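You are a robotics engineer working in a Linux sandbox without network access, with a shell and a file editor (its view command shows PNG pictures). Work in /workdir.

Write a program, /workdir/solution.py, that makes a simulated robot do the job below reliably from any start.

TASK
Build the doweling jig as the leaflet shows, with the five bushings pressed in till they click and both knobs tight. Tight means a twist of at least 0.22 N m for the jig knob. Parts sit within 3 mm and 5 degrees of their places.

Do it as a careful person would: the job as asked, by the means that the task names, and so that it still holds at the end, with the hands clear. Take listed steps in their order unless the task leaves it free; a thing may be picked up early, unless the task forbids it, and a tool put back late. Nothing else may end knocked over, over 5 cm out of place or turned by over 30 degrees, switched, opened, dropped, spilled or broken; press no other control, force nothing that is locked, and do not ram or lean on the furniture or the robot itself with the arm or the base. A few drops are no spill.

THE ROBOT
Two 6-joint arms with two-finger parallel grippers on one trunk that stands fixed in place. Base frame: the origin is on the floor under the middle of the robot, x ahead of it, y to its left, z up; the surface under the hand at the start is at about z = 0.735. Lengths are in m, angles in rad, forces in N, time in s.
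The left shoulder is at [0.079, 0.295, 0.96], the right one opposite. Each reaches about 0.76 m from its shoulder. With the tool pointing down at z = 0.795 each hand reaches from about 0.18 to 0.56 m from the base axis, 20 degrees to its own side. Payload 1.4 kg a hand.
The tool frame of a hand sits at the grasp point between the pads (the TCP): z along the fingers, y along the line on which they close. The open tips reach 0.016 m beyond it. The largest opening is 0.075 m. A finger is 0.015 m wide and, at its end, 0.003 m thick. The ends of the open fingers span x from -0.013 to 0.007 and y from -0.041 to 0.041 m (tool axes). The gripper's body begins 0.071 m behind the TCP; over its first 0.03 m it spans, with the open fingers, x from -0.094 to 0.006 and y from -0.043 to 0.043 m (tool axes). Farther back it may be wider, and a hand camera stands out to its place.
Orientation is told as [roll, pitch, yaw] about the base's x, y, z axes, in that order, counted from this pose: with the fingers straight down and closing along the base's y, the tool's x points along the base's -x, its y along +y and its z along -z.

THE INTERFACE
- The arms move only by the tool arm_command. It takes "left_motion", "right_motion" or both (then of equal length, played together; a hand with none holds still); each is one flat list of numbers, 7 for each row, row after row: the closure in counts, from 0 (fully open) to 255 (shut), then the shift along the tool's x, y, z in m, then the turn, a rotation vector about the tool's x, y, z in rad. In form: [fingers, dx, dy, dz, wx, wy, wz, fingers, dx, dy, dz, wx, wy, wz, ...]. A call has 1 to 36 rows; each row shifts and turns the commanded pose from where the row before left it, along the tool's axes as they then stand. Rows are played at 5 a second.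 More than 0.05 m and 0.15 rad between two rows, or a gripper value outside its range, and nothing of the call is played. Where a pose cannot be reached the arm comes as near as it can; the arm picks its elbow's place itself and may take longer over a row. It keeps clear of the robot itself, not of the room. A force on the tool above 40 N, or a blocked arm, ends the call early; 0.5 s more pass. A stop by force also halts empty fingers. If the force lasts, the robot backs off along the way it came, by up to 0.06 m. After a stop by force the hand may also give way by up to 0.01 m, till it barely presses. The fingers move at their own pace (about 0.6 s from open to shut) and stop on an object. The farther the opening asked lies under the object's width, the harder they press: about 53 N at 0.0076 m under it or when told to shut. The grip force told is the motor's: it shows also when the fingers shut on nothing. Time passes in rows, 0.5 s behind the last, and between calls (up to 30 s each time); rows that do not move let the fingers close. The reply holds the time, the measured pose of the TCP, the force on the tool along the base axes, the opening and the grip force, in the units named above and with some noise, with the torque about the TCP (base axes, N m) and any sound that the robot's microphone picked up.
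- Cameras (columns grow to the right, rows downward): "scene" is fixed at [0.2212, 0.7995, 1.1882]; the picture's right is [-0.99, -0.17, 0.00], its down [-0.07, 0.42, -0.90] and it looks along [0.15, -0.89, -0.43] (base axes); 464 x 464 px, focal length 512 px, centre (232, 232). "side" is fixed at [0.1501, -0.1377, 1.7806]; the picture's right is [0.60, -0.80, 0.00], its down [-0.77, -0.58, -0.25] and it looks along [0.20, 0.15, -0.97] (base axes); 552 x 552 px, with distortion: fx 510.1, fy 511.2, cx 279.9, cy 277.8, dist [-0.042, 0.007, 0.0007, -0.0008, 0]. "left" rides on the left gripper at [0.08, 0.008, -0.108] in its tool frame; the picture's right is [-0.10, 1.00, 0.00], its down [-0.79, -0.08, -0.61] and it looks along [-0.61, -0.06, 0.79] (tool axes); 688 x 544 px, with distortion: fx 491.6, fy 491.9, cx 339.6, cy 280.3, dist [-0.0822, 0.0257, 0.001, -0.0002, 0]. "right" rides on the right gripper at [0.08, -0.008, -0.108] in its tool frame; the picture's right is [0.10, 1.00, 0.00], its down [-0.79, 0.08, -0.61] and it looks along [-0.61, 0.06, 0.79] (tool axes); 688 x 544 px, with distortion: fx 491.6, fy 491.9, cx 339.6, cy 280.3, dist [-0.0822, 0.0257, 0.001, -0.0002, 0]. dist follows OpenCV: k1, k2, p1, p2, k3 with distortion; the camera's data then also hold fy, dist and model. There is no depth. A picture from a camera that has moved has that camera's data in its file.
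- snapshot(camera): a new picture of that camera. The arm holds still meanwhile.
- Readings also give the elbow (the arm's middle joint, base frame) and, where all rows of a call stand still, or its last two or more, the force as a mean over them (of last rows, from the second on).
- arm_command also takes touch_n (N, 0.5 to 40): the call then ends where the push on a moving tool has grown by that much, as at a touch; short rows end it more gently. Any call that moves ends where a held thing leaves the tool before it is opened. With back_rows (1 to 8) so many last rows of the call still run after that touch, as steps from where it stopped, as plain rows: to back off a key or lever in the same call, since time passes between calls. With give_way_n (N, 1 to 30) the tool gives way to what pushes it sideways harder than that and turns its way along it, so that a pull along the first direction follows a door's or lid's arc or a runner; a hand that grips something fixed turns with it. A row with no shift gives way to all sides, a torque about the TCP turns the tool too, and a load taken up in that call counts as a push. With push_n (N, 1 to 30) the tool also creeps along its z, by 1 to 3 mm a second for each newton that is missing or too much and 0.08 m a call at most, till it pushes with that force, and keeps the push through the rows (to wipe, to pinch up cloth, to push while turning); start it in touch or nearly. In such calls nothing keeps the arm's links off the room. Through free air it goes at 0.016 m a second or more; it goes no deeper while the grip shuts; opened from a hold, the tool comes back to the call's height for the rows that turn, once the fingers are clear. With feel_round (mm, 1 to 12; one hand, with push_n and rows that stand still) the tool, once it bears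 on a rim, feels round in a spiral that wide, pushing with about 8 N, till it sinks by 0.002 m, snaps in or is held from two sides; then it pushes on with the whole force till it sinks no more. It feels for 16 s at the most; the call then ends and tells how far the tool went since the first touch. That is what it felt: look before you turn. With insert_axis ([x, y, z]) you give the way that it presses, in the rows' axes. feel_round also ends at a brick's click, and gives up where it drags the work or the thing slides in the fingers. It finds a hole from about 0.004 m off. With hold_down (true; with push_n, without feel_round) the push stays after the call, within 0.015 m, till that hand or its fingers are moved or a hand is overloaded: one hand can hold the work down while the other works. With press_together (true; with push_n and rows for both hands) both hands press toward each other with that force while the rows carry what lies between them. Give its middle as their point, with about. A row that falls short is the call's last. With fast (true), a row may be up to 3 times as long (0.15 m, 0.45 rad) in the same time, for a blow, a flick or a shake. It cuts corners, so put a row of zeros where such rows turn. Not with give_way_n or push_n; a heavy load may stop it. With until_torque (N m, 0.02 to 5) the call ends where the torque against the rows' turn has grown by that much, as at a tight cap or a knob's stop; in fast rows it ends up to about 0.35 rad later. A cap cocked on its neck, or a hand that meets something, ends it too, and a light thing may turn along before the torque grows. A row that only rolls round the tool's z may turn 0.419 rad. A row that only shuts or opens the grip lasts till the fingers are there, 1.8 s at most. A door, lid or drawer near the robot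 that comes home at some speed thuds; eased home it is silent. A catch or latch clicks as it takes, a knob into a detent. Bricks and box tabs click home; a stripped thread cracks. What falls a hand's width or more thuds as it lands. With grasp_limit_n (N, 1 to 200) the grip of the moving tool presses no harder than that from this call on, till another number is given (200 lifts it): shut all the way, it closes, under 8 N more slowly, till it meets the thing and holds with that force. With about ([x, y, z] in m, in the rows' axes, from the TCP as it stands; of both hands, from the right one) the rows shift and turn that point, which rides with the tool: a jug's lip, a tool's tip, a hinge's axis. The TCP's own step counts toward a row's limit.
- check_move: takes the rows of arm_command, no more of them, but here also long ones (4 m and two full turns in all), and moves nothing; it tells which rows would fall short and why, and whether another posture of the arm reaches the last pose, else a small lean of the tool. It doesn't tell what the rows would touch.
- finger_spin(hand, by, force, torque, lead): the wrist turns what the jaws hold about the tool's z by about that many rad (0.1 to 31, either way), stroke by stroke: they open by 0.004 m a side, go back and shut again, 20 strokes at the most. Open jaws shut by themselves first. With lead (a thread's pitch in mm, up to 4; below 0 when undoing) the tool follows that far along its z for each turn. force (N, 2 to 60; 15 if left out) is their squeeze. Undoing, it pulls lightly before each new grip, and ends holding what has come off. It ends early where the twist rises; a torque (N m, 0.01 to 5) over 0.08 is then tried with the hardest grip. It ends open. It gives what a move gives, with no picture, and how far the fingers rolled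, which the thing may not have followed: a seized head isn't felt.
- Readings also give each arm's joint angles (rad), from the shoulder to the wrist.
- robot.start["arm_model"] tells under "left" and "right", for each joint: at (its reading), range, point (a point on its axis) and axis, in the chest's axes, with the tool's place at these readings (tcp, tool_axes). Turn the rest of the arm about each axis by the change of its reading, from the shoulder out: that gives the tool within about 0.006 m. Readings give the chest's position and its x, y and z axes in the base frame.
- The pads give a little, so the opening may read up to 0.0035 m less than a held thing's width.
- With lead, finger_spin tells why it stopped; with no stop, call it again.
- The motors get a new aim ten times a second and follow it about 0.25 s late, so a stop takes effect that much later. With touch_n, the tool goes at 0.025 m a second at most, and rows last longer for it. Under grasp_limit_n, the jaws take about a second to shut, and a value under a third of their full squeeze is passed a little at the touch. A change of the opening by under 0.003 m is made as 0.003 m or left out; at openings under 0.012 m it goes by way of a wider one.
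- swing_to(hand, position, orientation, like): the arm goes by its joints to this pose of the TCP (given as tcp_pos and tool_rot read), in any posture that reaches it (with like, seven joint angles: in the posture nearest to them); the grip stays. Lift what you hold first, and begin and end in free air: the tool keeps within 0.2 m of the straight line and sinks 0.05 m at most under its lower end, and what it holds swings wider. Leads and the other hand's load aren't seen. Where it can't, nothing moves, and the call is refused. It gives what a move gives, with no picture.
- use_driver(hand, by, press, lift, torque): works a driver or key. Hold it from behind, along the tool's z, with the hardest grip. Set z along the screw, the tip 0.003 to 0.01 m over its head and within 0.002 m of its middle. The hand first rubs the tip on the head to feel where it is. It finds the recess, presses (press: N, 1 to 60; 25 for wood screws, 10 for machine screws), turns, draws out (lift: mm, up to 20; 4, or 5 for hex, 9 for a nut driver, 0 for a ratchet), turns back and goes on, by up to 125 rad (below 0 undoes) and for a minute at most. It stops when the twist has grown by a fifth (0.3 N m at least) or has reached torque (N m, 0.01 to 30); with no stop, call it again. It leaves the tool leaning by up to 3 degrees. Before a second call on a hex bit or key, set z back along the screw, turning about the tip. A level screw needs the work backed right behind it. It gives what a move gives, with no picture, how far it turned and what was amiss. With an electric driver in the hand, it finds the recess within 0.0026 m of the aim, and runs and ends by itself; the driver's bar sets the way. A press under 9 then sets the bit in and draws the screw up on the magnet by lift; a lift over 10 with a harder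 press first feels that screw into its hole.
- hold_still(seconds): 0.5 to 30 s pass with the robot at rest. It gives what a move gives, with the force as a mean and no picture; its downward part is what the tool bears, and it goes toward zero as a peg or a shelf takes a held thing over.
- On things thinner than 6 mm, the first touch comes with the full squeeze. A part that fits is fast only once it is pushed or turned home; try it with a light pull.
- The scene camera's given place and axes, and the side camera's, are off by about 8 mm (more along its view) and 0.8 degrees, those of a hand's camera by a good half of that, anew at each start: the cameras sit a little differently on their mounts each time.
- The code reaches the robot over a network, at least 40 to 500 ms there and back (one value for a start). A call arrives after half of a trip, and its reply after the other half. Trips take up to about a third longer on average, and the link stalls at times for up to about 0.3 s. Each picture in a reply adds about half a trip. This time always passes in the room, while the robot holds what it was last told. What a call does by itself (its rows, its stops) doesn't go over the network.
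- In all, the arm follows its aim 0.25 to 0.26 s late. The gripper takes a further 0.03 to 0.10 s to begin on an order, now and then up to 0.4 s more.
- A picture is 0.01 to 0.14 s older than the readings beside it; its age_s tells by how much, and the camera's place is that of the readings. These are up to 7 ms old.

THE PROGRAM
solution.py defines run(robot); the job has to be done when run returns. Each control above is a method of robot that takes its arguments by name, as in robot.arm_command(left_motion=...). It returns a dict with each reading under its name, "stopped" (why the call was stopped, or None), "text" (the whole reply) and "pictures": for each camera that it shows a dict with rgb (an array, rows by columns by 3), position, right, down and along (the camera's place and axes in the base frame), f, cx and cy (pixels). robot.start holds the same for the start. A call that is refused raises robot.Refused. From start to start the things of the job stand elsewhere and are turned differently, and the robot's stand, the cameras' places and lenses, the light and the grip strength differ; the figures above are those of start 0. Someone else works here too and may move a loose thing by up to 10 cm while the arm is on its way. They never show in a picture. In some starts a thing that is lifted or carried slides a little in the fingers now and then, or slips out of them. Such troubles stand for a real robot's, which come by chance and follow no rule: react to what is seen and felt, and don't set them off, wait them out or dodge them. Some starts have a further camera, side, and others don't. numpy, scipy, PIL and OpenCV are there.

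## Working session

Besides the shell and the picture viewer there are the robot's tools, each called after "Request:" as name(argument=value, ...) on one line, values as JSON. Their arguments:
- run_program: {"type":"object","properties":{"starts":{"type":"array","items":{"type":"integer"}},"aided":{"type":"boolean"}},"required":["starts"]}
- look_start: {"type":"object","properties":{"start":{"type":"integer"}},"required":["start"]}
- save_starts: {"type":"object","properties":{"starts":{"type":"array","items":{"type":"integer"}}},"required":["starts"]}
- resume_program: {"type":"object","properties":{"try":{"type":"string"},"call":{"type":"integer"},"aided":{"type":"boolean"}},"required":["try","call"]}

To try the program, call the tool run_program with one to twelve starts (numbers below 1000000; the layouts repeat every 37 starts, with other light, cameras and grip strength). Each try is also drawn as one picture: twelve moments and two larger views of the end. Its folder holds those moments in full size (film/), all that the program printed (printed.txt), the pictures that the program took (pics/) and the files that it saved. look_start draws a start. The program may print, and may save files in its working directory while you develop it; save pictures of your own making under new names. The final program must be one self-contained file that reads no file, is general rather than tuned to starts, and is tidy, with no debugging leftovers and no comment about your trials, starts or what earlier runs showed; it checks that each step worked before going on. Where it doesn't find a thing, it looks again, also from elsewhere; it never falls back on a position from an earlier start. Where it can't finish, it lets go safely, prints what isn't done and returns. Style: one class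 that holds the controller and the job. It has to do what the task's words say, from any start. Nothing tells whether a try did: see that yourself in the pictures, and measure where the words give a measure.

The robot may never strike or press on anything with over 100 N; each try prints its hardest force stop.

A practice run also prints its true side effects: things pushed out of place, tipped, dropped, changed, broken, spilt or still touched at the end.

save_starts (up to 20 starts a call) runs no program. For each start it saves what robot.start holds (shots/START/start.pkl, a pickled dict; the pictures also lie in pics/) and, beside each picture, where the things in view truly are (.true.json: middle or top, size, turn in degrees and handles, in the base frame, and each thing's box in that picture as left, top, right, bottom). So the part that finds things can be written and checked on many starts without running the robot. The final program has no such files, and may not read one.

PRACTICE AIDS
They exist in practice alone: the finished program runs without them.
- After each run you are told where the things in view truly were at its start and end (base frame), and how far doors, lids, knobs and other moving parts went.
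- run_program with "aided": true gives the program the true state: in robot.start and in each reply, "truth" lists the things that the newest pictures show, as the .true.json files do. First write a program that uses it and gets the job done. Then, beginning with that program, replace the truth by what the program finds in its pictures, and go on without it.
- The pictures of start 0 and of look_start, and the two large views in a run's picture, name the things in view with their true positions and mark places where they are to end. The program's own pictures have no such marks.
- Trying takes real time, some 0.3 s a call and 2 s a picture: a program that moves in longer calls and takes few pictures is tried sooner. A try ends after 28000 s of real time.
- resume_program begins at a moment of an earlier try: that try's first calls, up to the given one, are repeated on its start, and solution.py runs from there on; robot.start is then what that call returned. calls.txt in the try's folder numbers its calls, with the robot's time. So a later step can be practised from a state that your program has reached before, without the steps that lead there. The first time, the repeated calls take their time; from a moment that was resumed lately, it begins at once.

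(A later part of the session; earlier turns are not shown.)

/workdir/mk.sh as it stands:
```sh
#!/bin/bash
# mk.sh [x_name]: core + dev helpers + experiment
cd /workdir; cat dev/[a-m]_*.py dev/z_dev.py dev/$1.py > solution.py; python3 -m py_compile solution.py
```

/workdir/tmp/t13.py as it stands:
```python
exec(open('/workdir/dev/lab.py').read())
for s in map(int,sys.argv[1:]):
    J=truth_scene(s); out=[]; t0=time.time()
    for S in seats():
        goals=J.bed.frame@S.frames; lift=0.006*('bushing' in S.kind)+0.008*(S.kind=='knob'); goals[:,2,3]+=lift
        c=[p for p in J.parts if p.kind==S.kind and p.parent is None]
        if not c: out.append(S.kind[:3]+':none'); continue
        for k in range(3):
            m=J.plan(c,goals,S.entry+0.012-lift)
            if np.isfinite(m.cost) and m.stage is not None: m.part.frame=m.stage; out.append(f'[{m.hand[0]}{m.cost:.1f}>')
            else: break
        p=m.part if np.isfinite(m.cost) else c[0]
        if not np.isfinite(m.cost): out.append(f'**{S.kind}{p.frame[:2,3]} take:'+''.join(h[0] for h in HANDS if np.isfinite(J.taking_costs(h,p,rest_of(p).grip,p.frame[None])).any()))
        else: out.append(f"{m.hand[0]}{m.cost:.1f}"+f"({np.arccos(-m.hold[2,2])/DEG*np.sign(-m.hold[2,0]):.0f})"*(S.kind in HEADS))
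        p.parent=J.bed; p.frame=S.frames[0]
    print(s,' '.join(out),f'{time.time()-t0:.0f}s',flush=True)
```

```bash
cd /workdir && export OMP_NUM_THREADS=1; (timeout 550 python3 tmp/t13.py 0 2 4 6 8 10 12 14 16 18 20 22 24 26 30 32 34 36 > tmp/a.txt 2>&1 &  timeout 550 python3 tmp/t13.py 1 3 5 7 9 11 13 15 17 19 21 23 25 27 28 29 31 33 35 > tmp/b.txt 2>&1; wait); cat tmp/a.txt tmp/b.txt
```

```text
0 r0.2 r1.0 l0.0 l2.9 r0.1 [l3.7> l1.2(-50) l1.2(-50) l0.4(25) [l2.9> l1.2(-50) [r5.8> r1.6(-45) r0.1 r0.0 l0.0 r0.4 36s
2 r0.4 r2.0 l0.1 r1.2 r0.2 [l2.7> l1.2(-50) l1.4(-50) l0.4(25) l1.2(-50) [l5.1> l2.0(40) r1.2 l4.6 l0.2 r0.0 28s
4 r0.2 r2.2 r0.1 r0.4 r0.0 [l4.1> r1.2(-50) r2.0(-40) r0.0(-5) r1.7(-45) [r5.5> r1.6(-45) r0.0 r2.7 r0.0 r0.1 31s
6 r0.2 r0.6 l0.0 r0.2 r0.0 l1.2(-50) r1.7(-45) r0.0(0) [l3.1> l1.6(-50) [l4.1> r1.6(-45) r0.8 r3.4 r0.0 r0.0 25s
8 r3.4 r2.1 r0.3 [l1.7> r0.1 r0.0 [l2.7> r1.2(-50) l2.2(-50) r0.0(-5) [l3.1> r1.6(-45) [l3.1> r1.6(-45) r0.1 r0.0 r0.2 r0.0 29s
10 r0.2 r0.6 l0.4 r0.9 r0.0 l2.4(-50) r3.7(-60) r0.0(0) [r3.1> r1.6(-45) r3.2(50) r0.0 r0.0 r0.0 r0.0 16s
12 r0.2 r0.7 l0.0 r0.1 r0.0 l1.8(-55) l1.4(-50) r0.4(25) [l4.1> l1.2(-50) [l3.0> l1.5(-50) r0.4 r0.0 r0.4 r0.0 22s
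14 r0.2 r0.6 r0.0 r0.0 r0.0 [l2.7> l1.2(-50) r1.7(-45) r0.0(0) l4.7(50) [l3.3> r1.6(-45) r0.0 r0.0 r0.0 r0.0 23s
16 r0.2 r0.6 r0.0 r1.6 r0.0 [r2.8> r1.2(-50) l1.3(-50) r0.0(0) [r3.7> r1.6(-45) [l3.2> r1.6(-45) r0.0 r0.0 r0.0 kno:none 28s
18 r0.2 r3.3 r0.4 r0.4 r0.0 [l2.7> r1.2(-50) [l3.5> r2.0(-40) r0.0(0) [l3.8> r1.6(-45) [l6.7> r1.6(-45) r0.4 r3.1 r0.4 r0.4 28s
20 r1.6 r1.9 l1.1 l2.7 r0.2 l1.2(-50) l1.4(-50) l0.4(25) l4.1(-50) l2.9(-55) r1.2 r0.0 r1.8 r0.0 14s
22 r0.2 r2.4 r0.0 r0.3 r0.0 r2.6(-60) l2.2(-50) r0.0(0) [l3.1> r1.6(-45) [l3.2> r1.6(-45) r0.0 r0.0 r0.0 r0.0 15s
24 r1.8 r0.6 l0.0 l0.5 r0.0 l1.2(-50) l1.2(-50) l0.0(0) r1.4(-50) [l2.7> l1.2(-50) r0.1 r0.7 r0.2 r0.0 11s
26 r0.4 r3.2 l0.1 l2.8 r0.2 l1.2(-50) l2.3(-50) l0.4(25) [l5.2> l1.3(-50) r1.9(-45) l1.0 r0.0 r1.7 r0.2 16s
30 r0.2 r2.2 r0.0 r0.0 r0.0 r1.2(-50) r2.0(-40) r4.5(40) [l3.1> r1.6(-45) [r3.1> r1.6(-45) r0.0 r0.0 r0.0 r0.0 20s
32 r1.8 l0.6 l0.0 l0.5 r0.0 l1.2(-50) l2.0(40) l0.0(0) [l4.0> l1.2(-50) [l2.7> l1.2(-50) r0.1 r0.0 l1.3 r0.0 16s
34 r0.2 r4.4 r0.8 r3.8 r0.3 r1.9(-45) [l7.5> r2.1(-40) r0.5(25) [l7.2> r1.6(-45) [l3.1> r1.6(-45) r0.6 r0.0 r1.1 r1.5 48s
36 r0.6 r0.6 r0.0 r0.0 r0.0 [l2.7> r1.2(-50) [l4.6> r1.2(-50) r3.8(40) [l5.0> r1.2(-50) l3.2(-55) r0.0 r0.1 r0.0 r0.1 62s
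1 r0.2 r2.3 r0.4 r3.6 r0.0 l2.0(40) r3.0(50) r0.0(0) [l7.7> r1.6(-45) [r3.1> r1.6(-45) r0.0 r0.1 r0.0 r0.2 26s
3 r6.1 r11.2 l2.6 [l1.9> r0.4 r2.0 [l3.6> r2.1(40) l2.5(45) **large bushing[0.72 0.1 ] take: **medium bushing[ 0.71 -0.22] take: [l3.7> r1.6(-45) r3.5 r0.2 r4.1 r0.2 30s
5 r0.2 r3.1 l0.2 [l4.0> r0.0 r0.1 l3.8(-50) l1.3(-50) r0.4(25) l5.1(-40) [l5.5> r1.6(-45) r0.4 r0.0 r0.4 r0.0 29s
7 r2.8 r1.4 r0.0 r1.4 r0.0 r1.2(-50) r3.0(50) r3.0(35) [l3.1> r1.6(-45) [l3.1> r1.6(-45) r0.0 r0.0 r0.1 r0.4 21s
9 r0.2 r0.6 l0.0 r0.0 r0.0 [l2.7> l1.2(-50) [l2.7> l1.2(-50) l0.0(0) [l2.7> l1.2(-50) [l3.9> l1.2(-50) r0.1 r0.1 r0.2 r1.3 40s
11 r0.2 r1.0 r0.0 r0.2 r0.0 r3.5(-55) l2.1(-50) l2.8(35) l2.9(45) l4.0(60) r0.0 r0.0 r0.0 r0.0 10s
13 r0.2 r2.4 r0.2 r1.6 r0.0 r2.1(-50) l2.2(-50) r0.1(-15) [l3.1> r1.6(-45) [l4.7> r1.6(-45) r0.1 r0.2 r0.2 r0.0 20s
15 r0.2 r1.4 r0.0 r0.4 r0.0 r1.2(-50) [l3.3> r1.8(-45) r0.0(0) [r7.8> r2.0(-45) [r3.7> r1.6(-45) r0.0 r0.0 r0.0 r0.0 40s
17 [r2.0> r0.5 r3.0 r0.0 r3.2 r0.0 [l3.1> r1.6(-45) r3.5(-50) [l2.0> r0.1(-10) l3.0(45) [r2.8> r1.2(-50) r0.0 r0.0 r0.0 r0.4 18s
19 r0.2 r1.4 r0.2 r4.0 r0.0 l1.9(-50) [r4.7> r2.0(-40) l3.1(40) [l6.3> r1.6(-45) [l3.2> r1.6(-45) r0.1 r0.0 r0.2 r0.0 44s
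21 r0.4 r1.4 r1.2 [l3.0> r0.0 r0.0 r1.3(-50) r2.5(45) r1.3(30) [l3.1> r1.6(-45) [l5.1> r1.6(-45) r0.0 r0.0 r0.1 r0.0 20s
23 r0.2 r2.0 l0.0 r2.3 r0.0 [r2.7> l1.2(-50) l1.2(-50) l0.4(25) [l3.1> r1.6(-45) [r3.2> r1.6(-45) r0.1 r0.0 r0.2 r0.0 26s
25 r0.2 r0.6 l0.0 l1.3 r0.0 r3.3(-60) l1.2(-50) l0.4(25) r3.2(-60) [l4.0> l1.5(-50) r0.4 r0.0 r0.4 r0.0 10s
27 r2.7 r3.0 r0.2 r6.6 r0.0 r2.5(-50) r2.2(-40) r0.0(0) [r9.5> r1.6(-45) [l3.1> r1.6(-45) r0.2 r0.4 r0.2 r0.1 29s
28 r0.2 r2.2 r0.0 r0.2 r0.0 [r2.7> r1.2(-50) [l8.7> r2.0(-40) r0.0(0) **medium bushing[0.71 0.01] take: [r4.7> r1.6(-45) r0.0 r0.5 r0.0 r0.1 43s
29 r0.2 r0.6 l0.1 r1.0 r0.0 r1.2(-50) l2.7(-50) l0.4(25) [r4.1> l1.4(-50) r3.5(-50) r0.0 r0.8 r0.0 r0.0 32s
31 r0.2 r0.6 r0.0 r0.2 r0.0 l2.2(-50) r1.9(-45) r0.0(0) [r4.9> r1.6(-45) [l3.1> r1.6(-45) r0.0 r0.0 r0.0 r0.0 32s
33 r0.2 r1.3 r0.0 r0.2 r0.0 r2.6(-55) [l3.4> r1.8(-45) r0.0(0) [l4.6> r1.6(-45) [r3.8> r1.6(-45) r0.0 r0.0 r0.0 r0.0 47s
```

```bash
cd /workdir && ./mk.sh x_bias
```

```text
(no output)
```

Request:
run_program(starts=[11,23,4,16,18,19], aided=true)

```text
start 11: the program ran to its end; ended at 1075 s after 635 calls; force stops 0; side effects: none; picture: runs/021_start11/film.png
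truly, at the start (base frame, m): jig bed middle [0.432, -0.19, 0.79], turned -97.0 degrees; jig fence middle [0.555, -0.149, 0.751], turned -88.0 degrees; jig stop middle [0.518, -0.387, 0.749], turned -20.0 degrees; guide bar middle [0.307, -0.187, 0.745], turned -94.0 degrees; turned spacer middle [0.358, 0.006, 0.755], turned -49.0 degrees; thick jig washer middle [0.374, -0.465, 0.739], turned 169.0 degrees; turned spacer middle [0.395, 0.091, 0.755], turned 170.0 degrees; thick jig washer middle [0.472, -0.483, 0.739], turned -81.0 degrees; small drill bushing middle [0.529, 0.0, 0.743], turned 122.0 degrees; medium drill bushing middle [0.368, 0.139, 0.744], turned -29.0 degrees; large drill bushing middle [0.603, 0.085, 0.748], turned -9.0 degrees; medium drill bushing middle [0.299, 0.009, 0.744], turned -116.0 degrees; small drill bushing middle [0.319, 0.089, 0.743], turned 20.0 degrees; jig knob middle [0.237, -0.238, 0.748], turned 17.0 degrees; jig knob middle [0.399, -0.415, 0.748], turned -177.0 degrees; knob stile middle [0.365, 0.527, 0.756], turned 83.0 degrees
truly, at the end (base frame, m): jig bed middle [0.431, -0.19, 0.79], turned -97.0 degrees; jig fence middle [0.459, -0.194, 0.783], turned -97.0 degrees; jig stop middle [0.424, -0.119, 0.781], turned -97.0 degrees; guide bar middle [0.424, -0.19, 0.817], turned -96.0 degrees; turned spacer middle [0.436, -0.08, 0.787], turned -132.0 degrees; thick jig washer middle [0.374, -0.465, 0.739], turned 169.0 degrees; turned spacer middle [0.411, -0.299, 0.787], turned -92.0 degrees; thick jig washer middle [0.472, -0.483, 0.739], turned -81.0 degrees; small drill bushing middle [0.529, 0.0, 0.743], turned 122.0 degrees; medium drill bushing middle [0.42, -0.223, 0.824], turned -108.0 degrees; large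 drill bushing middle [0.424, -0.19, 0.824], turned -62.0 degrees; medium drill bushing middle [0.427, -0.157, 0.824], turned -169.0 degrees; small drill bushing middle [0.431, -0.128, 0.824], turned 163.0 degrees; jig knob middle [0.237, -0.238, 0.748], turned 17.0 degrees; jig knob middle [0.399, -0.415, 0.748], turned -177.0 degrees; knob stile middle [0.365, 0.527, 0.756], turned 83.0 degrees
Trying again: the fence is not where it was.
Trying again: no hand can bring the small bushing to its place.
Trying again: no hand can bring the small bushing to its place.
Trying again: no hand can bring the small bushing to its place.
Trying again: no hand can bring the small bushing to its place.
Trying again: no hand can bring the small bushing to its place.
Trying again: no hand can bring the small bushing to its place.
Trying again: no hand can bring the small bushing to its place.
Stopped: no hand can bring the small bushing to its place.
Not done: small bushing, washer, washer, knob, knob.

start 23: the program ran to its end; ended at 1788 s after 969 calls; force stops 0; side effects: none; picture: runs/021_start23/film.png
truly, at the start (base frame, m): jig bed middle [0.432, -0.09, 0.79], turned -97.0 degrees; jig fence middle [0.554, -0.01, 0.751], turned 90.0 degrees; jig stop middle [0.421, -0.371, 0.749], turned -166.0 degrees; guide bar middle [0.283, -0.14, 0.745], turned -94.0 degrees; turned spacer middle [0.364, 0.099, 0.755], turned -163.0 degrees; thick jig washer middle [0.477, -0.279, 0.739], turned 83.0 degrees; turned spacer middle [0.305, 0.256, 0.755], turned 145.0 degrees; thick jig washer middle [0.495, -0.405, 0.739], turned -67.0 degrees; small drill bushing middle [0.321, 0.044, 0.743], turned 129.0 degrees; medium drill bushing middle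 [0.526, 0.248, 0.744], turned -158.0 degrees; large drill bushing middle [0.337, 0.163, 0.748], turned 112.0 degrees; medium drill bushing middle [0.279, 0.06, 0.744], turned -115.0 degrees; small drill bushing middle [0.526, -0.127, 0.743], turned -99.0 degrees; jig knob middle [0.574, -0.297, 0.748], turned 135.0 degrees; jig knob middle [0.305, -0.382, 0.748], turned 138.0 degrees; bushing holder middle [0.478, 0.143, 0.748], turned -97.0 degrees
truly, at the end (base frame, m): jig bed middle [0.434, -0.09, 0.79], turned -98.0 degrees; jig fence middle [0.461, -0.094, 0.783], turned 82.0 degrees; jig stop middle [0.429, -0.019, 0.781], turned -97.0 degrees; guide bar middle [0.426, -0.09, 0.817], turned -98.0 degrees; turned spacer middle [0.442, 0.02, 0.787], turned 179.0 degrees; thick jig washer middle [0.411, -0.198, 0.831], turned -15.0 degrees; turned spacer middle [0.411, -0.198, 0.787], turned -178.0 degrees; thick jig washer middle [0.442, 0.02, 0.831], turned 166.0 degrees; small drill bushing middle [0.435, -0.028, 0.824], turned 155.0 degrees; medium drill bushing middle [0.422, -0.122, 0.824], turned -71.0 degrees; large drill bushing middle [0.426, -0.09, 0.824], turned -180.0 degrees; medium drill bushing middle [0.431, -0.057, 0.824], turned -160.0 degrees; small drill bushing middle [0.418, -0.151, 0.824], turned -104.0 degrees; jig knob middle [0.411, -0.198, 0.848], turned 71.0 degrees; jig knob middle [0.441, 0.02, 0.848], turned 20.0 degrees; raised panel middle [0.366, 0.41, 0.746], turned -93.0 degrees
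Trying again: the hand did not get to the fence.
The jig is built.

start 4: the program ran to its end; ended at 1551 s after 871 calls; force stops 0; side effects: none; picture: runs/021_start4/film.png
truly, at the start (base frame, m): jig bed middle [0.481, -0.24, 0.79], turned -97.0 degrees; jig fence middle [0.595, -0.272, 0.751], turned -88.0 degrees; jig stop middle [0.349, -0.404, 0.749], turned -119.0 degrees; guide bar middle [0.332, -0.188, 0.745], turned -109.0 degrees; turned spacer middle [0.433, 0.052, 0.755], turned -5.0 degrees; thick jig washer middle [0.622, -0.561, 0.739], turned 5.0 degrees; turned spacer middle [0.424, 0.117, 0.755], turned 96.0 degrees; thick jig washer middle [0.421, -0.45, 0.739], turned -2.0 degrees; small drill bushing middle [0.632, -0.076, 0.743], turned 90.0 degrees; medium drill bushing middle [0.391, -0.001, 0.744], turned 100.0 degrees; large drill bushing middle [0.372, 0.097, 0.748], turned -138.0 degrees; medium drill bushing middle [0.347, -0.024, 0.744], turned 41.0 degrees; small drill bushing middle [0.594, 0.09, 0.743], turned -64.0 degrees; jig knob middle [0.549, -0.458, 0.748], turned -30.0 degrees; jig knob middle [0.477, -0.458, 0.748], turned -84.0 degrees; raised panel middle [0.416, 0.26, 0.746], turned -93.0 degrees
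truly, at the end (base frame, m): jig bed middle [0.48, -0.24, 0.79], turned -95.0 degrees; jig fence middle [0.508, -0.243, 0.783], turned -95.0 degrees; jig stop middle [0.472, -0.17, 0.781], turned -95.0 degrees; guide bar middle [0.471, -0.24, 0.817], turned 85.0 degrees; turned spacer middle [0.482, -0.13, 0.787], turned 138.0 degrees; thick jig washer middle [0.463, -0.349, 0.831], turned 119.0 degrees; turned spacer middle [0.462, -0.349, 0.787], turned 107.0 degrees; thick jig washer middle [0.482, -0.13, 0.831], turned 77.0 degrees; small drill bushing middle [0.466, -0.302, 0.824], turned -171.0 degrees; medium drill bushing middle [0.468, -0.273, 0.824], turned -100.0 degrees; large drill bushing middle [0.471, -0.24, 0.824], turned 6.0 degrees; medium drill bushing middle [0.474, -0.207, 0.824], turned -65.0 degrees; small drill bushing middle [0.477, -0.179, 0.824], turned 141.0 degrees; jig knob middle [0.462, -0.349, 0.848], turned 9.0 degrees; jig knob middle [0.482, -0.13, 0.848], turned -63.0 degrees; knob stile middle [0.415, 0.477, 0.756], turned 83.0 degrees
Trying again: the small bushing has turned.
The jig is built.

start 16: the program ran to its end; ended at 1737 s after 888 calls; force stops 0; side effects: none; picture: runs/021_start16/film.png
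truly, at the start (base frame, m): jig bed middle [0.382, -0.19, 0.79], turned -97.0 degrees; jig fence middle [0.501, -0.328, 0.751], turned -98.0 degrees; jig stop middle [0.238, -0.362, 0.749], turned -56.0 degrees; guide bar middle [0.262, -0.177, 0.745], turned -98.0 degrees; turned spacer middle [0.258, 0.076, 0.755], turned 13.0 degrees; thick jig washer middle [0.432, -0.463, 0.739], turned -175.0 degrees; turned spacer middle [0.533, 0.058, 0.755], turned 120.0 degrees; thick jig washer middle [0.246, -0.462, 0.739], turned 91.0 degrees; small drill bushing middle [0.53, 0.124, 0.743], turned -153.0 degrees; medium drill bushing middle [0.486, -0.107, 0.744], turned -180.0 degrees; large drill bushing middle [0.323, 0.086, 0.748], turned 127.0 degrees; medium drill bushing middle [0.289, 0.003, 0.744], turned -79.0 degrees; small drill bushing middle [0.525, -0.178, 0.743], turned -16.0 degrees; jig knob middle [0.333, -0.44, 0.748], turned 75.0 degrees; bushing holder middle [0.428, 0.043, 0.748], turned -97.0 degrees; raised panel middle [0.316, 0.31, 0.746], turned -93.0 degrees
truly, at the end (base frame, m): jig bed middle [0.382, -0.189, 0.79], turned -97.0 degrees; jig fence middle [0.409, -0.192, 0.783], turned 83.0 degrees; jig stop middle [0.376, -0.118, 0.781], turned -97.0 degrees; guide bar middle [0.373, -0.187, 0.817], turned -97.0 degrees; turned spacer middle [0.387, -0.078, 0.787], turned -86.0 degrees; thick jig washer middle [0.388, -0.079, 0.831], turned 91.0 degrees; turned spacer middle [0.36, -0.297, 0.787], turned 160.0 degrees; thick jig washer middle [0.36, -0.296, 0.831], turned -4.0 degrees; small drill bushing middle [0.366, -0.248, 0.824], turned -84.0 degrees; medium drill bushing middle [0.369, -0.22, 0.824], turned -86.0 degrees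; large drill bushing middle [0.373, -0.187, 0.824], turned 161.0 degrees; medium drill bushing middle [0.378, -0.154, 0.824], turned -172.0 degrees; small drill bushing middle [0.381, -0.125, 0.824], turned 139.0 degrees; jig knob middle [0.36, -0.297, 0.848], turned 45.0 degrees; jig knob middle [0.388, -0.078, 0.848], turned -71.0 degrees; raised panel middle [0.316, 0.31, 0.746], turned -93.0 degrees
Trying again: the large bushing slipped out.
The jig is built.

start 18: the program ran to its end; ended at 2040 s after 1004 calls; force stops 0; side effects: none; picture: runs/021_start18/film.png
truly, at the start (base frame, m): jig bed middle [0.532, -0.19, 0.79], turned -97.0 degrees; jig fence middle [0.635, -0.151, 0.751], turned 92.0 degrees; jig stop middle [0.447, -0.457, 0.749], turned 137.0 degrees; guide bar middle [0.4, -0.19, 0.745], turned -89.0 degrees; turned spacer middle [0.335, -0.248, 0.755], turned -67.0 degrees; thick jig washer middle [0.675, -0.296, 0.739], turned -62.0 degrees; turned spacer middle [0.492, 0.03, 0.755], turned 68.0 degrees; thick jig washer middle [0.525, -0.517, 0.739], turned -179.0 degrees; small drill bushing middle [0.649, 0.105, 0.743], turned 78.0 degrees; medium drill bushing middle [0.457, 0.119, 0.744], turned 150.0 degrees; large drill bushing middle [0.392, 0.069, 0.748], turned 118.0 degrees; medium drill bushing middle [0.594, 0.149, 0.744], turned -119.0 degrees; small drill bushing middle [0.411, 0.117, 0.743], turned 177.0 degrees; jig knob middle [0.367, -0.443, 0.748], turned 71.0 degrees; jig knob middle [0.606, -0.38, 0.748], turned -37.0 degrees; knob stile middle [0.465, 0.527, 0.756], turned 83.0 degrees
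truly, at the end (base frame, m): jig bed middle [0.532, -0.19, 0.79], turned -96.0 degrees; jig fence middle [0.559, -0.193, 0.783], turned 84.0 degrees; jig stop middle [0.525, -0.119, 0.781], turned 84.0 degrees; guide bar middle [0.524, -0.19, 0.817], turned 84.0 degrees; turned spacer middle [0.536, -0.08, 0.787], turned -133.0 degrees; thick jig washer middle [0.512, -0.298, 0.831], turned -22.0 degrees; turned spacer middle [0.511, -0.299, 0.787], turned -1.0 degrees; thick jig washer middle [0.536, -0.081, 0.831], turned -161.0 degrees; small drill bushing middle [0.517, -0.252, 0.824], turned -86.0 degrees; medium drill bushing middle [0.527, -0.157, 0.824], turned -109.0 degrees; large drill bushing middle [0.524, -0.19, 0.824], turned 84.0 degrees; medium drill bushing middle [0.52, -0.223, 0.824], turned -85.0 degrees; small drill bushing middle [0.531, -0.128, 0.824], turned 125.0 degrees; jig knob middle [0.536, -0.08, 0.848], turned 27.0 degrees; jig knob middle [0.511, -0.299, 0.848], turned -4.0 degrees; knob stile middle [0.465, 0.527, 0.756], turned 83.0 degrees
Trying again: the spacer is not where it was.
The jig is built.

start 19: the program ran to its end; ended at 1871 s after 1075 calls; force stops 0; side effects: none; picture: runs/021_start19/film.png
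truly, at the start (base frame, m): jig bed middle [0.482, -0.14, 0.79], turned -97.0 degrees; jig fence middle [0.583, -0.152, 0.751], turned -96.0 degrees; jig stop middle [0.501, -0.321, 0.749], turned -81.0 degrees; guide bar middle [0.355, -0.138, 0.745], turned -94.0 degrees; turned spacer middle [0.373, 0.028, 0.755], turned 68.0 degrees; thick jig washer middle [0.294, -0.171, 0.739], turned -27.0 degrees; turned spacer middle [0.45, 0.209, 0.755], turned -63.0 degrees; thick jig washer middle [0.391, -0.329, 0.739], turned 49.0 degrees; small drill bushing middle [0.45, 0.075, 0.743], turned 146.0 degrees; medium drill bushing middle [0.655, 0.096, 0.744], turned -101.0 degrees; large drill bushing middle [0.599, -0.009, 0.748], turned -129.0 degrees; medium drill bushing middle [0.638, -0.258, 0.744], turned -88.0 degrees; small drill bushing middle [0.613, 0.073, 0.743], turned -25.0 degrees; jig knob middle [0.477, -0.421, 0.748], turned -66.0 degrees; jig knob middle [0.371, -0.393, 0.748], turned -125.0 degrees; bushing holder middle [0.528, 0.093, 0.748], turned -97.0 degrees
truly, at the end (base frame, m): jig bed middle [0.479, -0.141, 0.79], turned -96.0 degrees; jig fence middle [0.507, -0.144, 0.783], turned 84.0 degrees; jig stop middle [0.472, -0.07, 0.781], turned -96.0 degrees; guide bar middle [0.471, -0.141, 0.817], turned -96.0 degrees; turned spacer middle [0.483, -0.031, 0.787], turned 63.0 degrees; thick jig washer middle [0.483, -0.032, 0.831], turned -7.0 degrees; turned spacer middle [0.46, -0.25, 0.787], turned 166.0 degrees; thick jig washer middle [0.46, -0.249, 0.831], turned 58.0 degrees; small drill bushing middle [0.464, -0.203, 0.824], turned -85.0 degrees; medium drill bushing middle [0.467, -0.174, 0.824], turned -85.0 degrees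; large drill bushing middle [0.471, -0.141, 0.824], turned -151.0 degrees; medium drill bushing middle [0.474, -0.108, 0.824], turned -93.0 degrees; small drill bushing middle [0.477, -0.079, 0.824], turned -158.0 degrees; jig knob middle [0.483, -0.031, 0.848], turned -77.0 degrees; jig knob middle [0.459, -0.25, 0.848], turned 55.0 degrees; raised panel middle [0.416, 0.36, 0.746], turned -93.0 degrees
Trying again: the hand did not get to the fence.
Trying again: the knob did not stay at its place.
Trying again: the knob is not where it was.
Trying again: the knob is not where it was.
Trying again: the knob is not where it was.
Trying again: something is in the way of the right hand.
The jig is built.
```

```bash
cd /workdir; for s in 11 23 4; do echo == $s; grep -h "track\|MISHAP" runs/021_start$s/notes.txt | cut -c1-420; done
```

```text
== 11
[49 94s]    track stop bias [-1.46 -0.35] 16.1 13.6 11.7 5.3 0.6
[56 105s] MISHAP the fence is not where it was
[100 186s]    track fence bias [ 1.48 -0.22] 17.4 15.4 S(5.6,-1.0)13.9 S(1.5,-6.1)13.8 S(-3.9,-3.2)13.3 S(0.1,0.2)13.8 S(0.1,-2.8)13.3 S(-3.2,-2.5)13.7 S(-2.2,1.1)13.6 S(0.1,-2.1)12.6
[122 223s]    track fence bias [0. 0.] 16.4 S(-8.1,0.1)15.4 S(5.3,2.2)17.1 S(-0.5,-7.7)16.7 S(-6.2,-1.6)15.5 S(1.7,4.0)16.9 S(2.6,-6.0)17.4 S(-8.6,-2.1)16.0 S(-3.4,4.8)15.7
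[135 239s]    track fence bias [0. 0.] 13.8 12.1 11.9 S(-0.7,-0.3)8.3 2.9 0.4
[171 300s]    track spacer bias [-1.01 -1.1 ] 76.7 76.5 S(4.8,2.8)77.1 S(-1.2,-3.8)75.9 S(-4.2,-0.7)76.2 S(0.5,2.7)76.4 S(0.8,-4.8)76.1 S(-2.7,-3.3)76.4 S(-0.9,3.8)76.3 S(1.6,-3.7)76.2
[229 420s]    track spacer bias [0. 0.] 77.6 77.5 S(6.7,4.1)77.1 S(0.7,-2.8)76.3 S(-3.3,-0.2)76.5 S(4.9,5.1)76.6 S(2.5,-4.4)75.6 S(-2.0,-1.9)70.6 66.4 64.2 S(-1.2,-3.6)60.7 57.3 S(2.4,-3.5)56.6 S(-0.1,-5.2)53.3 51.1 S(2.4,-3.0)50.5 S(0.8,-5.2)47.7 46.5 S(1.7,-2.0)46.1 S(1.5,-5.1)45.1 S(-1.5,-2.3)42.5 39.9 S(1.9,-4.3)40.1 S(-1.4,-3.2)37.8 35.2 S(1.8,-3.8)34.7 S(-0.1,-4.8)32.1 29.9 S(2.6,-3.4)29.4 S(0.6,-5.7)27.0 24.5 
[259 473s]    track spacer bias [ 1.5 -0.1] 77.1 75.7 75.6 S(1.1,-3.3)75.8 S(-1.2,-0.2)75.9 S(1.9,1.5)75.5 S(3.0,-3.2)75.7 S(-1.0,-2.5)75.9 S(0.4,0.6)75.6 S(2.3,-2.2)75.4 S(0.0,-2.7)75.9
[281 511s]    track spacer bias [0. 0.] 77.7 75.6 S(2.2,2.7)74.9 S(0.7,-2.3)75.7 S(-7.2,1.3)76.3 S(2.8,3.5)76.5 S(4.2,-3.1)76.4 S(-8.0,-1.4)76.6 S(-0.1,5.8)76.2 S(6.7,-0.5)76.3
[305 540s]    track spacer bias [0. 0.] 79.3 76.4 73.6 67.5 62.3 58.9 S(1.9,-1.4)55.3 51.7 S(0.9,2.6)48.5 42.2 37.3 31.0 25.4 19.4 13.0 6.5 0.6
[350 620s]    track bar bias [-1.49  0.13] 38.6 36.8 S(5.8,3.5)39.4 S(0.2,-4.7)39.5 S(-7.7,-0.5)38.1 S(4.0,5.8)40.9 S(3.0,-3.6)41.8 S(-9.6,-3.4)39.9 37.9 S(-3.1,-3.9)38.7 S(-15.1,-6.7)39.1 S(-12.2,1.7)40.6 S(-1.2,-0.5)42.4 S(-14.6,-8.7)42.1 S(-15.2,0.0)41.1 S(-2.4,1.6)43.0 S(-11.2,-9.1)44.3
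[375 655s]    track bar bias [0. 0.] 38.9 36.8 S(0.4,2.1)34.0 30.0 S(-2.9,1.9)25.7 21.8 20.1 S(-3.0,0.3)16.0 13.4 S(0.6,-0.9)11.5 5.6 1.1
[396 686s]    track small bushing bias [0. 0.] 5.0 2.3 -0.1
[425 734s]    track small bushing bias [1.4  0.54] 16.6 16.6 S(2.3,1.7)16.3 S(-0.8,-2.1)9.1 6.8
[473 811s]    track medium bushing bias [0.26 1.48] 18.7 19.4 S(0.7,1.8)15.6 17.2 S(-3.1,-0.4)9.9 8.8 S(-1.4,-1.9)6.7 7.2 S(0.7,-0.3)6.3
[531 908s]    track large bushing bias [-1.13  0.98] 19.0 18.3 S(1.7,7.0)15.7 16.8 S(-2.6,5.8)16.2 S(1.3,10.5)15.7 S(3.2,3.6)16.0 S(-0.8,3.8)16.0 S(2.3,7.9)15.8 S(4.0,6.1)15.8 S(-1.7,3.3)16.0 S(0.1,7.8)15.9
[548 927s]    track large bushing bias [0. 0.] 17.5 14.4 10.0 6.8
[578 978s]    track medium bushing bias [0. 0.] 5.3 1.1 -0.3
[615 1046s]    track medium bushing bias [1.46 0.33] 17.5 14.3 10.6 S(-0.8,-2.0)9.4 S(-1.6,-0.5)9.4 S(-0.7,0.7)10.3 S(-0.8,-2.1)9.1 S(-2.4,-1.3)8.6 S(-0.5,0.8)9.2 S(0.1,-1.5)9.2 S(-1.4,-1.9)8.5
[632 1068s] MISHAP no hand can bring the small bushing to its place
[634 1071s] MISHAP no hand can bring the small bushing to its place
[634 1071s] MISHAP no hand can bring the small bushing to its place
[634 1071s] MISHAP no hand can bring the small bushing to its place
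[634 1071s] MISHAP no hand can bring the small bushing to its place
[634 1071s] MISHAP no hand can bring the small bushing to its place
[634 1071s] MISHAP no hand can bring the small bushing to its place
== 23
[48 101s]    track stop bias [1.43 0.46] 14.4 10.7 5.8 0.2
[60 121s] MISHAP the hand did not get to the fence
[91 183s]    track fence bias [1.5  0.04] 13.6 13.4 S(2.7,2.9)12.9 S(0.5,-2.9)13.1 S(-3.6,0.7)13.2 S(1.2,3.2)12.9 S(1.6,-1.3)13.6 S(-3.5,0.2)13.2 S(0.5,3.7)12.8 S(4.4,0.4)12.7
[118 236s]    track fence bias [0. 0.] 15.7 16.2 S(3.7,6.7)15.6 S(0.8,-2.0)15.0 S(-3.3,0.8)12.8 12.9 S(0.7,-1.7)14.3 S(-8.8,1.1)13.3 S(-3.4,5.4)14.1 S(3.2,1.3)14.9 S(-9.6,0.1)14.1 S(-4.6,5.0)14.0 S(2.5,3.8)14.3 S(-8.3,-0.7)13.8
[131 255s]    track fence bias [0. 0.] 15.7 12.6 11.5 S(-1.9,-2.2)6.0 5.3 S(-0.1,0.6)0.2
[174 327s]    track spacer bias [1.45 0.37] 77.6 75.7 75.6 S(-0.2,-1.2)71.9 63.7 59.5 58.8 S(-2.8,-0.1)53.1 47.5 44.6 S(-2.5,-0.5)39.8 36.8 32.3 S(-1.6,-1.2)29.3 24.7 18.7 13.5 S(-2.5,0.8)6.2 4.8 S(-0.9,-0.8)1.8 -0.7
[213 402s]    track spacer bias [-1.5  -0.12] 76.7 76.5 76.4 S(-1.1,-2.8)76.4 S(-2.7,-1.6)76.4 S(0.6,1.4)76.4 S(0.8,-3.6)76.4 S(-3.1,-2.4)76.4 S(-2.5,3.1)76.6 S(2.6,-1.9)76.5 S(-2.4,-2.5)76.5
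[240 446s]    track spacer bias [0. 0.] 76.7 76.5 76.4 S(0.8,-1.9)76.2 S(0.3,0.8)76.6 S(0.6,2.8)75.3 S(0.0,-0.4)70.1 63.4 59.4 59.1 S(-0.8,0.2)59.1 S(-1.7,3.7)53.5 48.3 43.0 35.3 29.9 23.0 16.6 9.9 3.8 -0.4
[279 517s]    track bar bias [-1.46  0.35] 41.5 S(-5.9,2.7)37.6 37.1 S(-4.3,0.3)36.9 S(-9.2,2.9)37.0 S(-2.4,6.9)39.4 S(-2.4,-1.3)38.6 S(-8.8,1.6)37.1 S(-5.1,6.6)38.6 S(-1.0,0.8)38.7 S(-8.4,-0.3)37.5
[301 547s]    track bar bias [0. 0.] 38.6 35.0 31.0 24.6 19.0 16.1 S(0.9,-1.8)13.3 7.8 3.0
[328 591s]    track small bushing bias [0.62 1.37] 16.6 16.8 S(-1.1,-0.2)10.0 5.6 5.4
[372 665s]    track medium bushing bias [1.5 0. ] 17.9 15.9 15.8 S(-2.2,-0.7)5.7 3.0
[421 753s]    track large bushing bias [-1.19  0.91] 16.2 14.9 14.6 S(-0.8,-1.8)14.3 S(-2.0,0.2)14.6 S(0.1,2.3)14.1 S(0.3,-0.0)11.4 8.5 S(-1.2,3.6)5.9 4.3
[451 808s]    track medium bushing bias [0. 0.] 4.9 1.2 -0.6
[478 856s]    track medium bushing bias [-0.9  1.2] 14.9 11.5 6.2
[511 917s]    track small bushing bias [0. 0.] 5.3 2.6 -0.5
[548 990s]    track small bushing bias [-0.32  1.47] 16.2 15.8 16.0 S(0.1,-0.7)15.4 S(-2.4,1.5)15.8 S(-3.0,2.7)15.8 S(-1.1,0.3)15.5 S(-0.5,0.6)15.7 S(-1.5,2.4)15.7 S(0.6,-0.3)15.6 S(-0.5,-0.5)15.6
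[559 1004s]    track small bushing bias [0. 0.] 15.4 13.2 7.2 4.2
[609 1095s]    track washer bias [-1.5  -0.09] 16.6 16.7 S(4.6,2.1)16.3 S(0.8,-3.4)16.0 S(-6.4,-1.3)16.2 S(2.4,2.6)16.2 S(2.2,-5.5)16.3 S(-2.7,-3.2)16.3 S(-1.2,3.2)16.3 S(3.7,-2.8)16.2
[624 1118s]    track washer bias [0. 0.] 16.8 17.0 16.8 S(1.1,-2.9)14.1 9.8 S(1.1,0.1)7.1 0.3
[664 1176s]    track washer bias [ 1.24 -0.84] 17.2 16.4 15.8 S(-0.6,-2.8)11.9 5.6 -0.0
[695 1225s]    track knob bias [1.46 0.34] 10.5 8.3
[845 1529s]    track knob bias [ 1.   -1.12] 10.3 8.1
== 4
[51 102s]    track stop bias [1.39 0.56] 13.9 10.5 3.7 -0.7
[84 151s]    track fence bias [-0.23  1.48] 17.0 15.2 12.8 11.6 S(-1.6,-0.8)10.3 S(-0.1,1.0)7.3 3.1
[126 216s]    track spacer bias [0.99 1.12] 77.1 73.8 69.9 62.7 58.9 S(0.0,0.5)58.5 S(1.0,-3.2)58.3 S(-2.8,-2.0)47.2 39.8 36.0 29.8 23.6 17.5 11.7 5.6 -0.9
[176 302s]    track spacer bias [-0.79  1.28] 77.0 75.0 73.3 S(0.2,-3.6)70.6 64.9 59.3 53.8 48.1 S(-0.2,0.8)46.1 42.1 S(-1.3,-2.5)38.1 36.8 S(1.5,-2.5)35.1 30.1 S(-1.2,-0.7)27.1 23.1 S(-0.1,-3.6)21.2 16.8 S(1.5,-0.3)15.4 S(0.7,-4.0)13.2 9.9 S(0.2,0.3)9.5 S(1.1,-3.3)7.8 3.3
[212 355s]    track bar bias [ 1.23 -0.86] 37.6 37.3 33.8 27.0 20.8 20.2 S(-1.1,-2.1)16.3 9.7 5.3 -0.3
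[237 405s]    track small bushing bias [0. 0.] 8.1 5.5 4.5
[275 467s]    track small bushing bias [-1.49 -0.14] 18.1 16.7 S(2.2,2.7)17.1 S(1.1,-2.1)13.9 10.4 S(1.4,2.4)7.0 5.8
[322 552s]    track medium bushing bias [-0.27 -1.48] 17.0 15.4 S(2.9,-1.9)16.0 S(-0.1,-8.8)15.5 S(-4.2,-4.8)15.7 S(-0.1,-1.3)15.7 S(2.6,-7.1)15.6 S(-6.0,-5.2)15.5 S(-2.2,-0.6)15.8 S(3.9,-5.1)15.5
[337 570s]    track medium bushing bias [0. 0.] 16.9 13.3 8.0 6.0
[382 646s]    track large bushing bias [-1.12  0.99] 18.6 16.3 13.8 S(1.2,-3.4)12.4 S(-0.6,-0.7)7.8 6.4
[429 723s]    track medium bushing bias [-0.81 -1.26] 17.1 14.2 11.8 S(0.9,-0.2)8.8 7.3 S(1.2,2.3)7.6 S(1.6,-0.3)7.2 S(0.4,-0.4)6.6
[461 781s]    track small bushing bias [0. 0.] 4.7 0.5
[467 794s] MISHAP the small bushing has turned
[498 844s]    track small bushing bias [0.67 1.34] 17.1 16.0 15.8 S(-0.5,-4.9)13.8 9.7 S(-0.2,-2.1)8.3 S(-0.5,-4.9)6.8 6.4
[545 913s]    track washer bias [1.14 0.97] 17.4 16.0 11.4 6.7 -0.6
[575 973s]    track washer bias [0.68 1.34] 16.6 16.4 S(1.7,-0.1)16.5 S(0.7,-2.8)16.3 S(-0.3,-1.5)16.5 S(1.4,0.8)16.7 S(2.0,-2.2)16.4 S(-0.1,-1.8)16.5 S(1.1,0.4)16.5 S(2.5,-2.1)16.5
[594 997s]    track washer bias [0. 0.] 18.3 15.9 14.1 9.6 S(-2.7,-0.3)4.7 -0.5
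[620 1035s]    track knob bias [-1.17  0.94] 8.1
[757 1308s]    track knob bias [-1.28 -0.77] 8.6 6.8
```

```bash
cd /workdir && for s in 16 18 19; do echo == $s; grep -h "track\|MISHAP" runs/021_start$s/notes.txt | grep -v "bias \[0. 0.\]" | cut -c1-420; done
```

```text
== 16
[47 103s]    track stop bias [-1.06  1.06] 13.0 12.0 7.4 S(2.0,-2.3)5.5 0.2
[87 182s]    track fence bias [0.68 1.34] 16.8 S(-8.3,1.8)13.4 13.0 S(-7.8,0.9)12.8 S(-10.3,3.7)13.0 S(-4.4,6.6)14.2 S(-3.0,-2.5)14.5 S(-9.9,0.9)13.2 S(-9.4,7.8)13.7 S(-0.8,1.0)13.8 S(-9.4,1.3)13.3
[172 349s]    track spacer bias [-1.48 -0.21] 77.7 76.3 S(5.5,3.7)76.3 S(1.9,-3.1)75.3 S(-0.9,-1.1)75.5 S(1.7,1.8)75.0 S(2.4,-2.7)72.8 69.8 S(1.9,1.3)68.9 S(4.1,-2.1)67.3 63.2 S(0.6,1.4)62.0 S(4.1,-1.9)59.4 58.6 S(0.5,0.7)57.9 S(3.6,-0.9)56.5 S(2.5,-3.2)53.7 49.5 S(2.9,-0.4)48.0 S(3.0,-2.7)46.9 S(-0.2,-1.3)42.7 40.2 S(3.2,-2.4)38.5 32.7 S(1.2,1.6)31.8 S(4.0,-1.6)30.2 25.2 S(0.3,1.0)24.2 S(3.5,-1.4)22.4 18.1 S(0.1,0.5
[210 410s]    track spacer bias [0.09 1.5 ] 80.0 77.6 77.6 S(0.7,-2.1)77.6 S(-2.4,-1.2)73.7 69.6 63.6 56.5 51.4 44.7 39.2 33.1 27.5 21.5 15.3 9.8 3.4 0.1
[247 467s]    track bar bias [1.49 0.13] 36.9 35.7 31.4 26.0 20.6 20.1 S(-0.5,-1.0)19.9 S(-4.4,-1.3)17.8 11.7 6.2 2.0
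[291 548s]    track small bushing bias [-1.13 -0.99] 16.3 15.2 10.7 6.0 6.0
[329 616s]    track medium bushing bias [ 0.81 -1.26] 16.2 15.8 14.5 S(-2.1,-0.0)4.0
[360 670s] MISHAP the large bushing slipped out
[404 764s]    track large bushing bias [1.27 0.8 ] 16.2 14.0 8.9 9.2 S(-1.9,-0.4)8.4 S(-0.7,1.3)8.1 S(0.7,-0.9)8.4 S(-1.6,-0.4)8.1 S(-1.0,1.3)7.9 S(0.5,-0.7)8.3 S(-1.1,-1.5)8.4 S(-1.5,1.6)7.7
[460 872s]    track medium bushing bias [-0.18  1.49] 18.0 15.0 9.8 7.8 S(-1.4,-0.7)6.9
[519 983s]    track small bushing bias [1.23 0.86] 16.1 15.7 15.7 S(1.3,-1.4)15.5 S(-2.8,-0.7)12.6 4.1
[562 1066s]    track washer bias [-0.   1.5] 19.4 17.1 17.0 S(0.5,-1.1)16.7 S(-2.9,1.0)16.8 S(1.4,4.4)16.9 S(1.3,0.4)16.6 S(-2.0,0.7)16.6 S(-1.2,4.2)16.9 S(4.6,-1.3)16.6 S(-0.9,-1.2)16.6
[613 1156s]    track washer bias [-0.48 -1.42] 16.3 15.1 11.1 5.5 -0.3
[647 1211s]    track knob bias [-1.5  -0.09] 9.6 9.3
[781 1496s]    track knob bias [-0.4  -1.44] 9.4 7.4
== 18
[53 125s]    track stop bias [ 0.22 -1.48] 13.6 12.9 12.6 S(1.0,-0.7)12.2 S(-1.1,2.1)12.5 S(0.4,3.7)11.0 8.0 S(-0.1,2.9)4.5 2.1
[84 186s]    track fence bias [-1.48 -0.24] 14.2 10.2 5.9 0.3
[91 197s] MISHAP the spacer is not where it was
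[138 284s]    track spacer bias [ 1.5  -0.06] 76.1 72.0 67.9 61.9 59.1 S(-1.0,2.0)59.2 S(0.8,-2.3)59.1 S(-2.5,-0.8)47.3 40.0 35.4 30.7 24.5 19.3 13.1 6.6 0.9
[187 384s]    track spacer bias [-0.4   1.45] 77.5 77.1 S(4.4,1.7)76.5 S(0.7,-4.8)75.1 S(-1.2,-1.5)69.8 67.5 S(1.0,-4.8)65.1 62.3 S(0.2,-0.3)59.9 55.3 S(-0.3,-3.9)50.6 48.5 S(1.8,-3.5)47.0 42.2 S(-0.1,-1.0)38.5 34.0 30.7 S(-0.6,-1.6)27.4 24.1 S(1.2,-4.7)23.0 S(-1.4,-2.8)18.5 16.2 S(1.2,-4.5)14.6 9.9 S(0.2,-0.2)8.3 3.8 S(-0.2,-4.4)-0.4
[234 481s]    track bar bias [-1.34 -0.68] 38.6 37.1 S(1.6,0.3)35.0 32.7 S(-1.4,-1.1)26.3 23.8 21.1 S(-1.2,-1.7)20.8 S(-0.4,1.2)21.5 S(1.3,-2.1)20.4 S(-1.0,-2.6)20.2 S(-1.2,1.3)20.3 S(2.4,-1.9)20.2 S(-0.7,-3.2)20.0 S(-2.0,1.2)20.4
[324 669s]    track small bushing bias [-1.34 -0.68] 19.9 20.2 S(0.4,4.2)16.8 16.6 S(-0.3,6.1)17.8 S(-0.8,4.8)17.0 S(1.2,2.3)17.5 S(-1.6,4.9)17.8 S(0.2,9.3)17.7 S(1.2,3.0)17.6 S(-1.2,2.7)17.5 S(-1.6,8.4)17.3
[407 826s]    track medium bushing bias [-0.19 -1.49] 18.7 15.6 14.2 S(0.2,-1.3)9.3 4.5
[448 907s]    track large bushing bias [-0.18  1.49] 17.8 17.1 S(4.3,3.0)16.8 S(2.1,-0.4)16.7 S(-0.6,1.3)16.9 S(1.0,3.7)17.2 S(3.4,-1.4)16.8 S(-0.3,-0.8)16.8 S(-0.4,-0.1)15.4 S(2.6,-3.8)11.0 7.3 5.5
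[512 1043s]    track medium bushing bias [-0.33 -1.46] 15.8 14.9 10.8 S(0.1,-0.8)8.8 9.2 S(0.1,1.9)9.3 S(0.5,-0.9)8.8 S(-0.9,-0.4)8.8 S(-0.2,2.5)8.6 S(1.1,-1.0)8.4 S(-0.3,-1.1)8.2 S(-1.2,2.1)8.5 S(1.5,-0.8)8.3
[578 1170s]    track small bushing bias [1.49 0.14] 14.2 13.1 S(-0.5,0.1)4.6
[617 1240s]    track washer bias [ 0.15 -1.49] 16.8 14.5 10.7 S(0.3,-0.1)7.5 2.3 1.0
[647 1302s]    track washer bias [1.5  0.08] 16.9 16.8 S(2.9,2.0)16.9 S(2.1,-2.1)16.6 S(1.4,-1.0)16.9 S(1.0,3.6)16.6 S(3.5,-1.5)16.7 S(0.9,-0.8)16.4 S(1.3,2.4)16.7 S(4.0,-0.6)16.7
[692 1373s]    track knob bias [0.89 1.21] 8.3
[886 1769s]    track knob bias [-0.55  1.4 ] 10.5 8.4
== 19
[48 93s]    track stop bias [ 1.39 -0.57] 14.3 12.0 9.4 2.5 0.6
[61 112s] MISHAP the hand did not get to the fence
[98 182s]    track fence bias [ 1.07 -1.06] 13.6 13.3 S(3.7,2.4)13.7 S(0.8,-3.7)13.6 S(-3.6,-0.1)13.2 S(2.2,2.7)13.5 S(0.9,-4.2)13.4 S(-4.0,-3.6)13.7 S(-0.5,2.8)13.1 S(3.8,-2.2)13.4
[160 258s]    track spacer bias [-1.12  1.  ] 77.4 75.9 72.1 67.1 61.0 55.3 48.9 42.5 37.0 30.5 24.2 18.6 12.9 6.8 0.3
[206 321s]    track spacer bias [0.71 1.32] 77.2 76.1 71.9 66.3 60.7 60.6 S(-0.2,-2.1)56.0 50.5 45.9 39.6 33.2 27.3 21.0 15.8 9.3 2.9 0.3
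[245 377s]    track bar bias [0.83 1.25] 37.0 35.4 32.9 26.9 20.8 20.3 S(0.0,-2.8)16.3 9.6 6.9 S(0.1,-2.7)2.1 0.5
[275 425s]    track small bushing bias [1.46 0.33] 17.7 17.3 S(-0.8,3.0)7.7 6.2
[332 540s]    track medium bushing bias [-1.48  0.22] 18.1 17.4 S(2.5,1.2)15.8 15.9 S(-0.8,0.3)9.0 8.1 S(1.6,-2.7)4.6
[372 599s]    track large bushing bias [-0.6  -1.38] 13.6 9.6 7.1 S(-0.9,-1.4)6.8
[447 738s]    track medium bushing bias [0.36 1.46] 18.2 16.3 15.8 S(0.0,-3.9)11.1 10.2 S(-0.3,-1.5)9.5 S(0.2,-4.5)8.7 S(-0.4,-4.1)8.4 S(-0.9,-1.7)9.0 S(0.9,-4.8)8.4 S(-0.0,-4.9)8.1 S(-0.9,-1.8)8.4 S(1.1,-4.5)8.1
[534 893s]    track small bushing bias [ 0.01 -1.5 ] 18.0 16.8 S(3.1,-0.4)16.7 S(1.0,-4.6)15.9 S(-3.0,-1.3)16.1 S(0.1,1.2)16.2 S(3.0,-4.5)16.2 S(-2.0,-2.9)16.1 S(-0.7,1.2)16.1 S(4.5,-3.7)16.1
[596 983s]    track washer bias [-0.92 -1.19] 22.4 19.7 17.1 14.3 13.9 S(-0.1,4.0)13.1 S(0.4,-0.3)8.5 3.7 0.6
[627 1026s]    track washer bias [ 1.36 -0.63] 15.7 14.7 8.3 3.0 -0.0
[656 1066s]    track knob bias [-1.35  0.65] 9.7 9.5
[673 1096s] MISHAP the knob did not stay at its place
[705 1150s]    track knob bias [0.86 1.23] 12.3 8.3
[825 1394s] MISHAP the knob is not where it was
[835 1422s] MISHAP the knob is not where it was
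[866 1478s] MISHAP the knob is not where it was
[891 1531s] MISHAP something is in the way of the right hand
[940 1611s]    track knob bias [-1.13  0.99] 10.8 10.6 S(0.2,1.1)10.5 S(-0.2,-1.2)10.5 S(-2.5,1.0)11.3 S(2.1,5.2)10.9 S(1.3,-0.5)11.3 S(-2.8,0.1)11.2 S(-0.8,3.6)11.2 S(1.2,0.0)11.1
```

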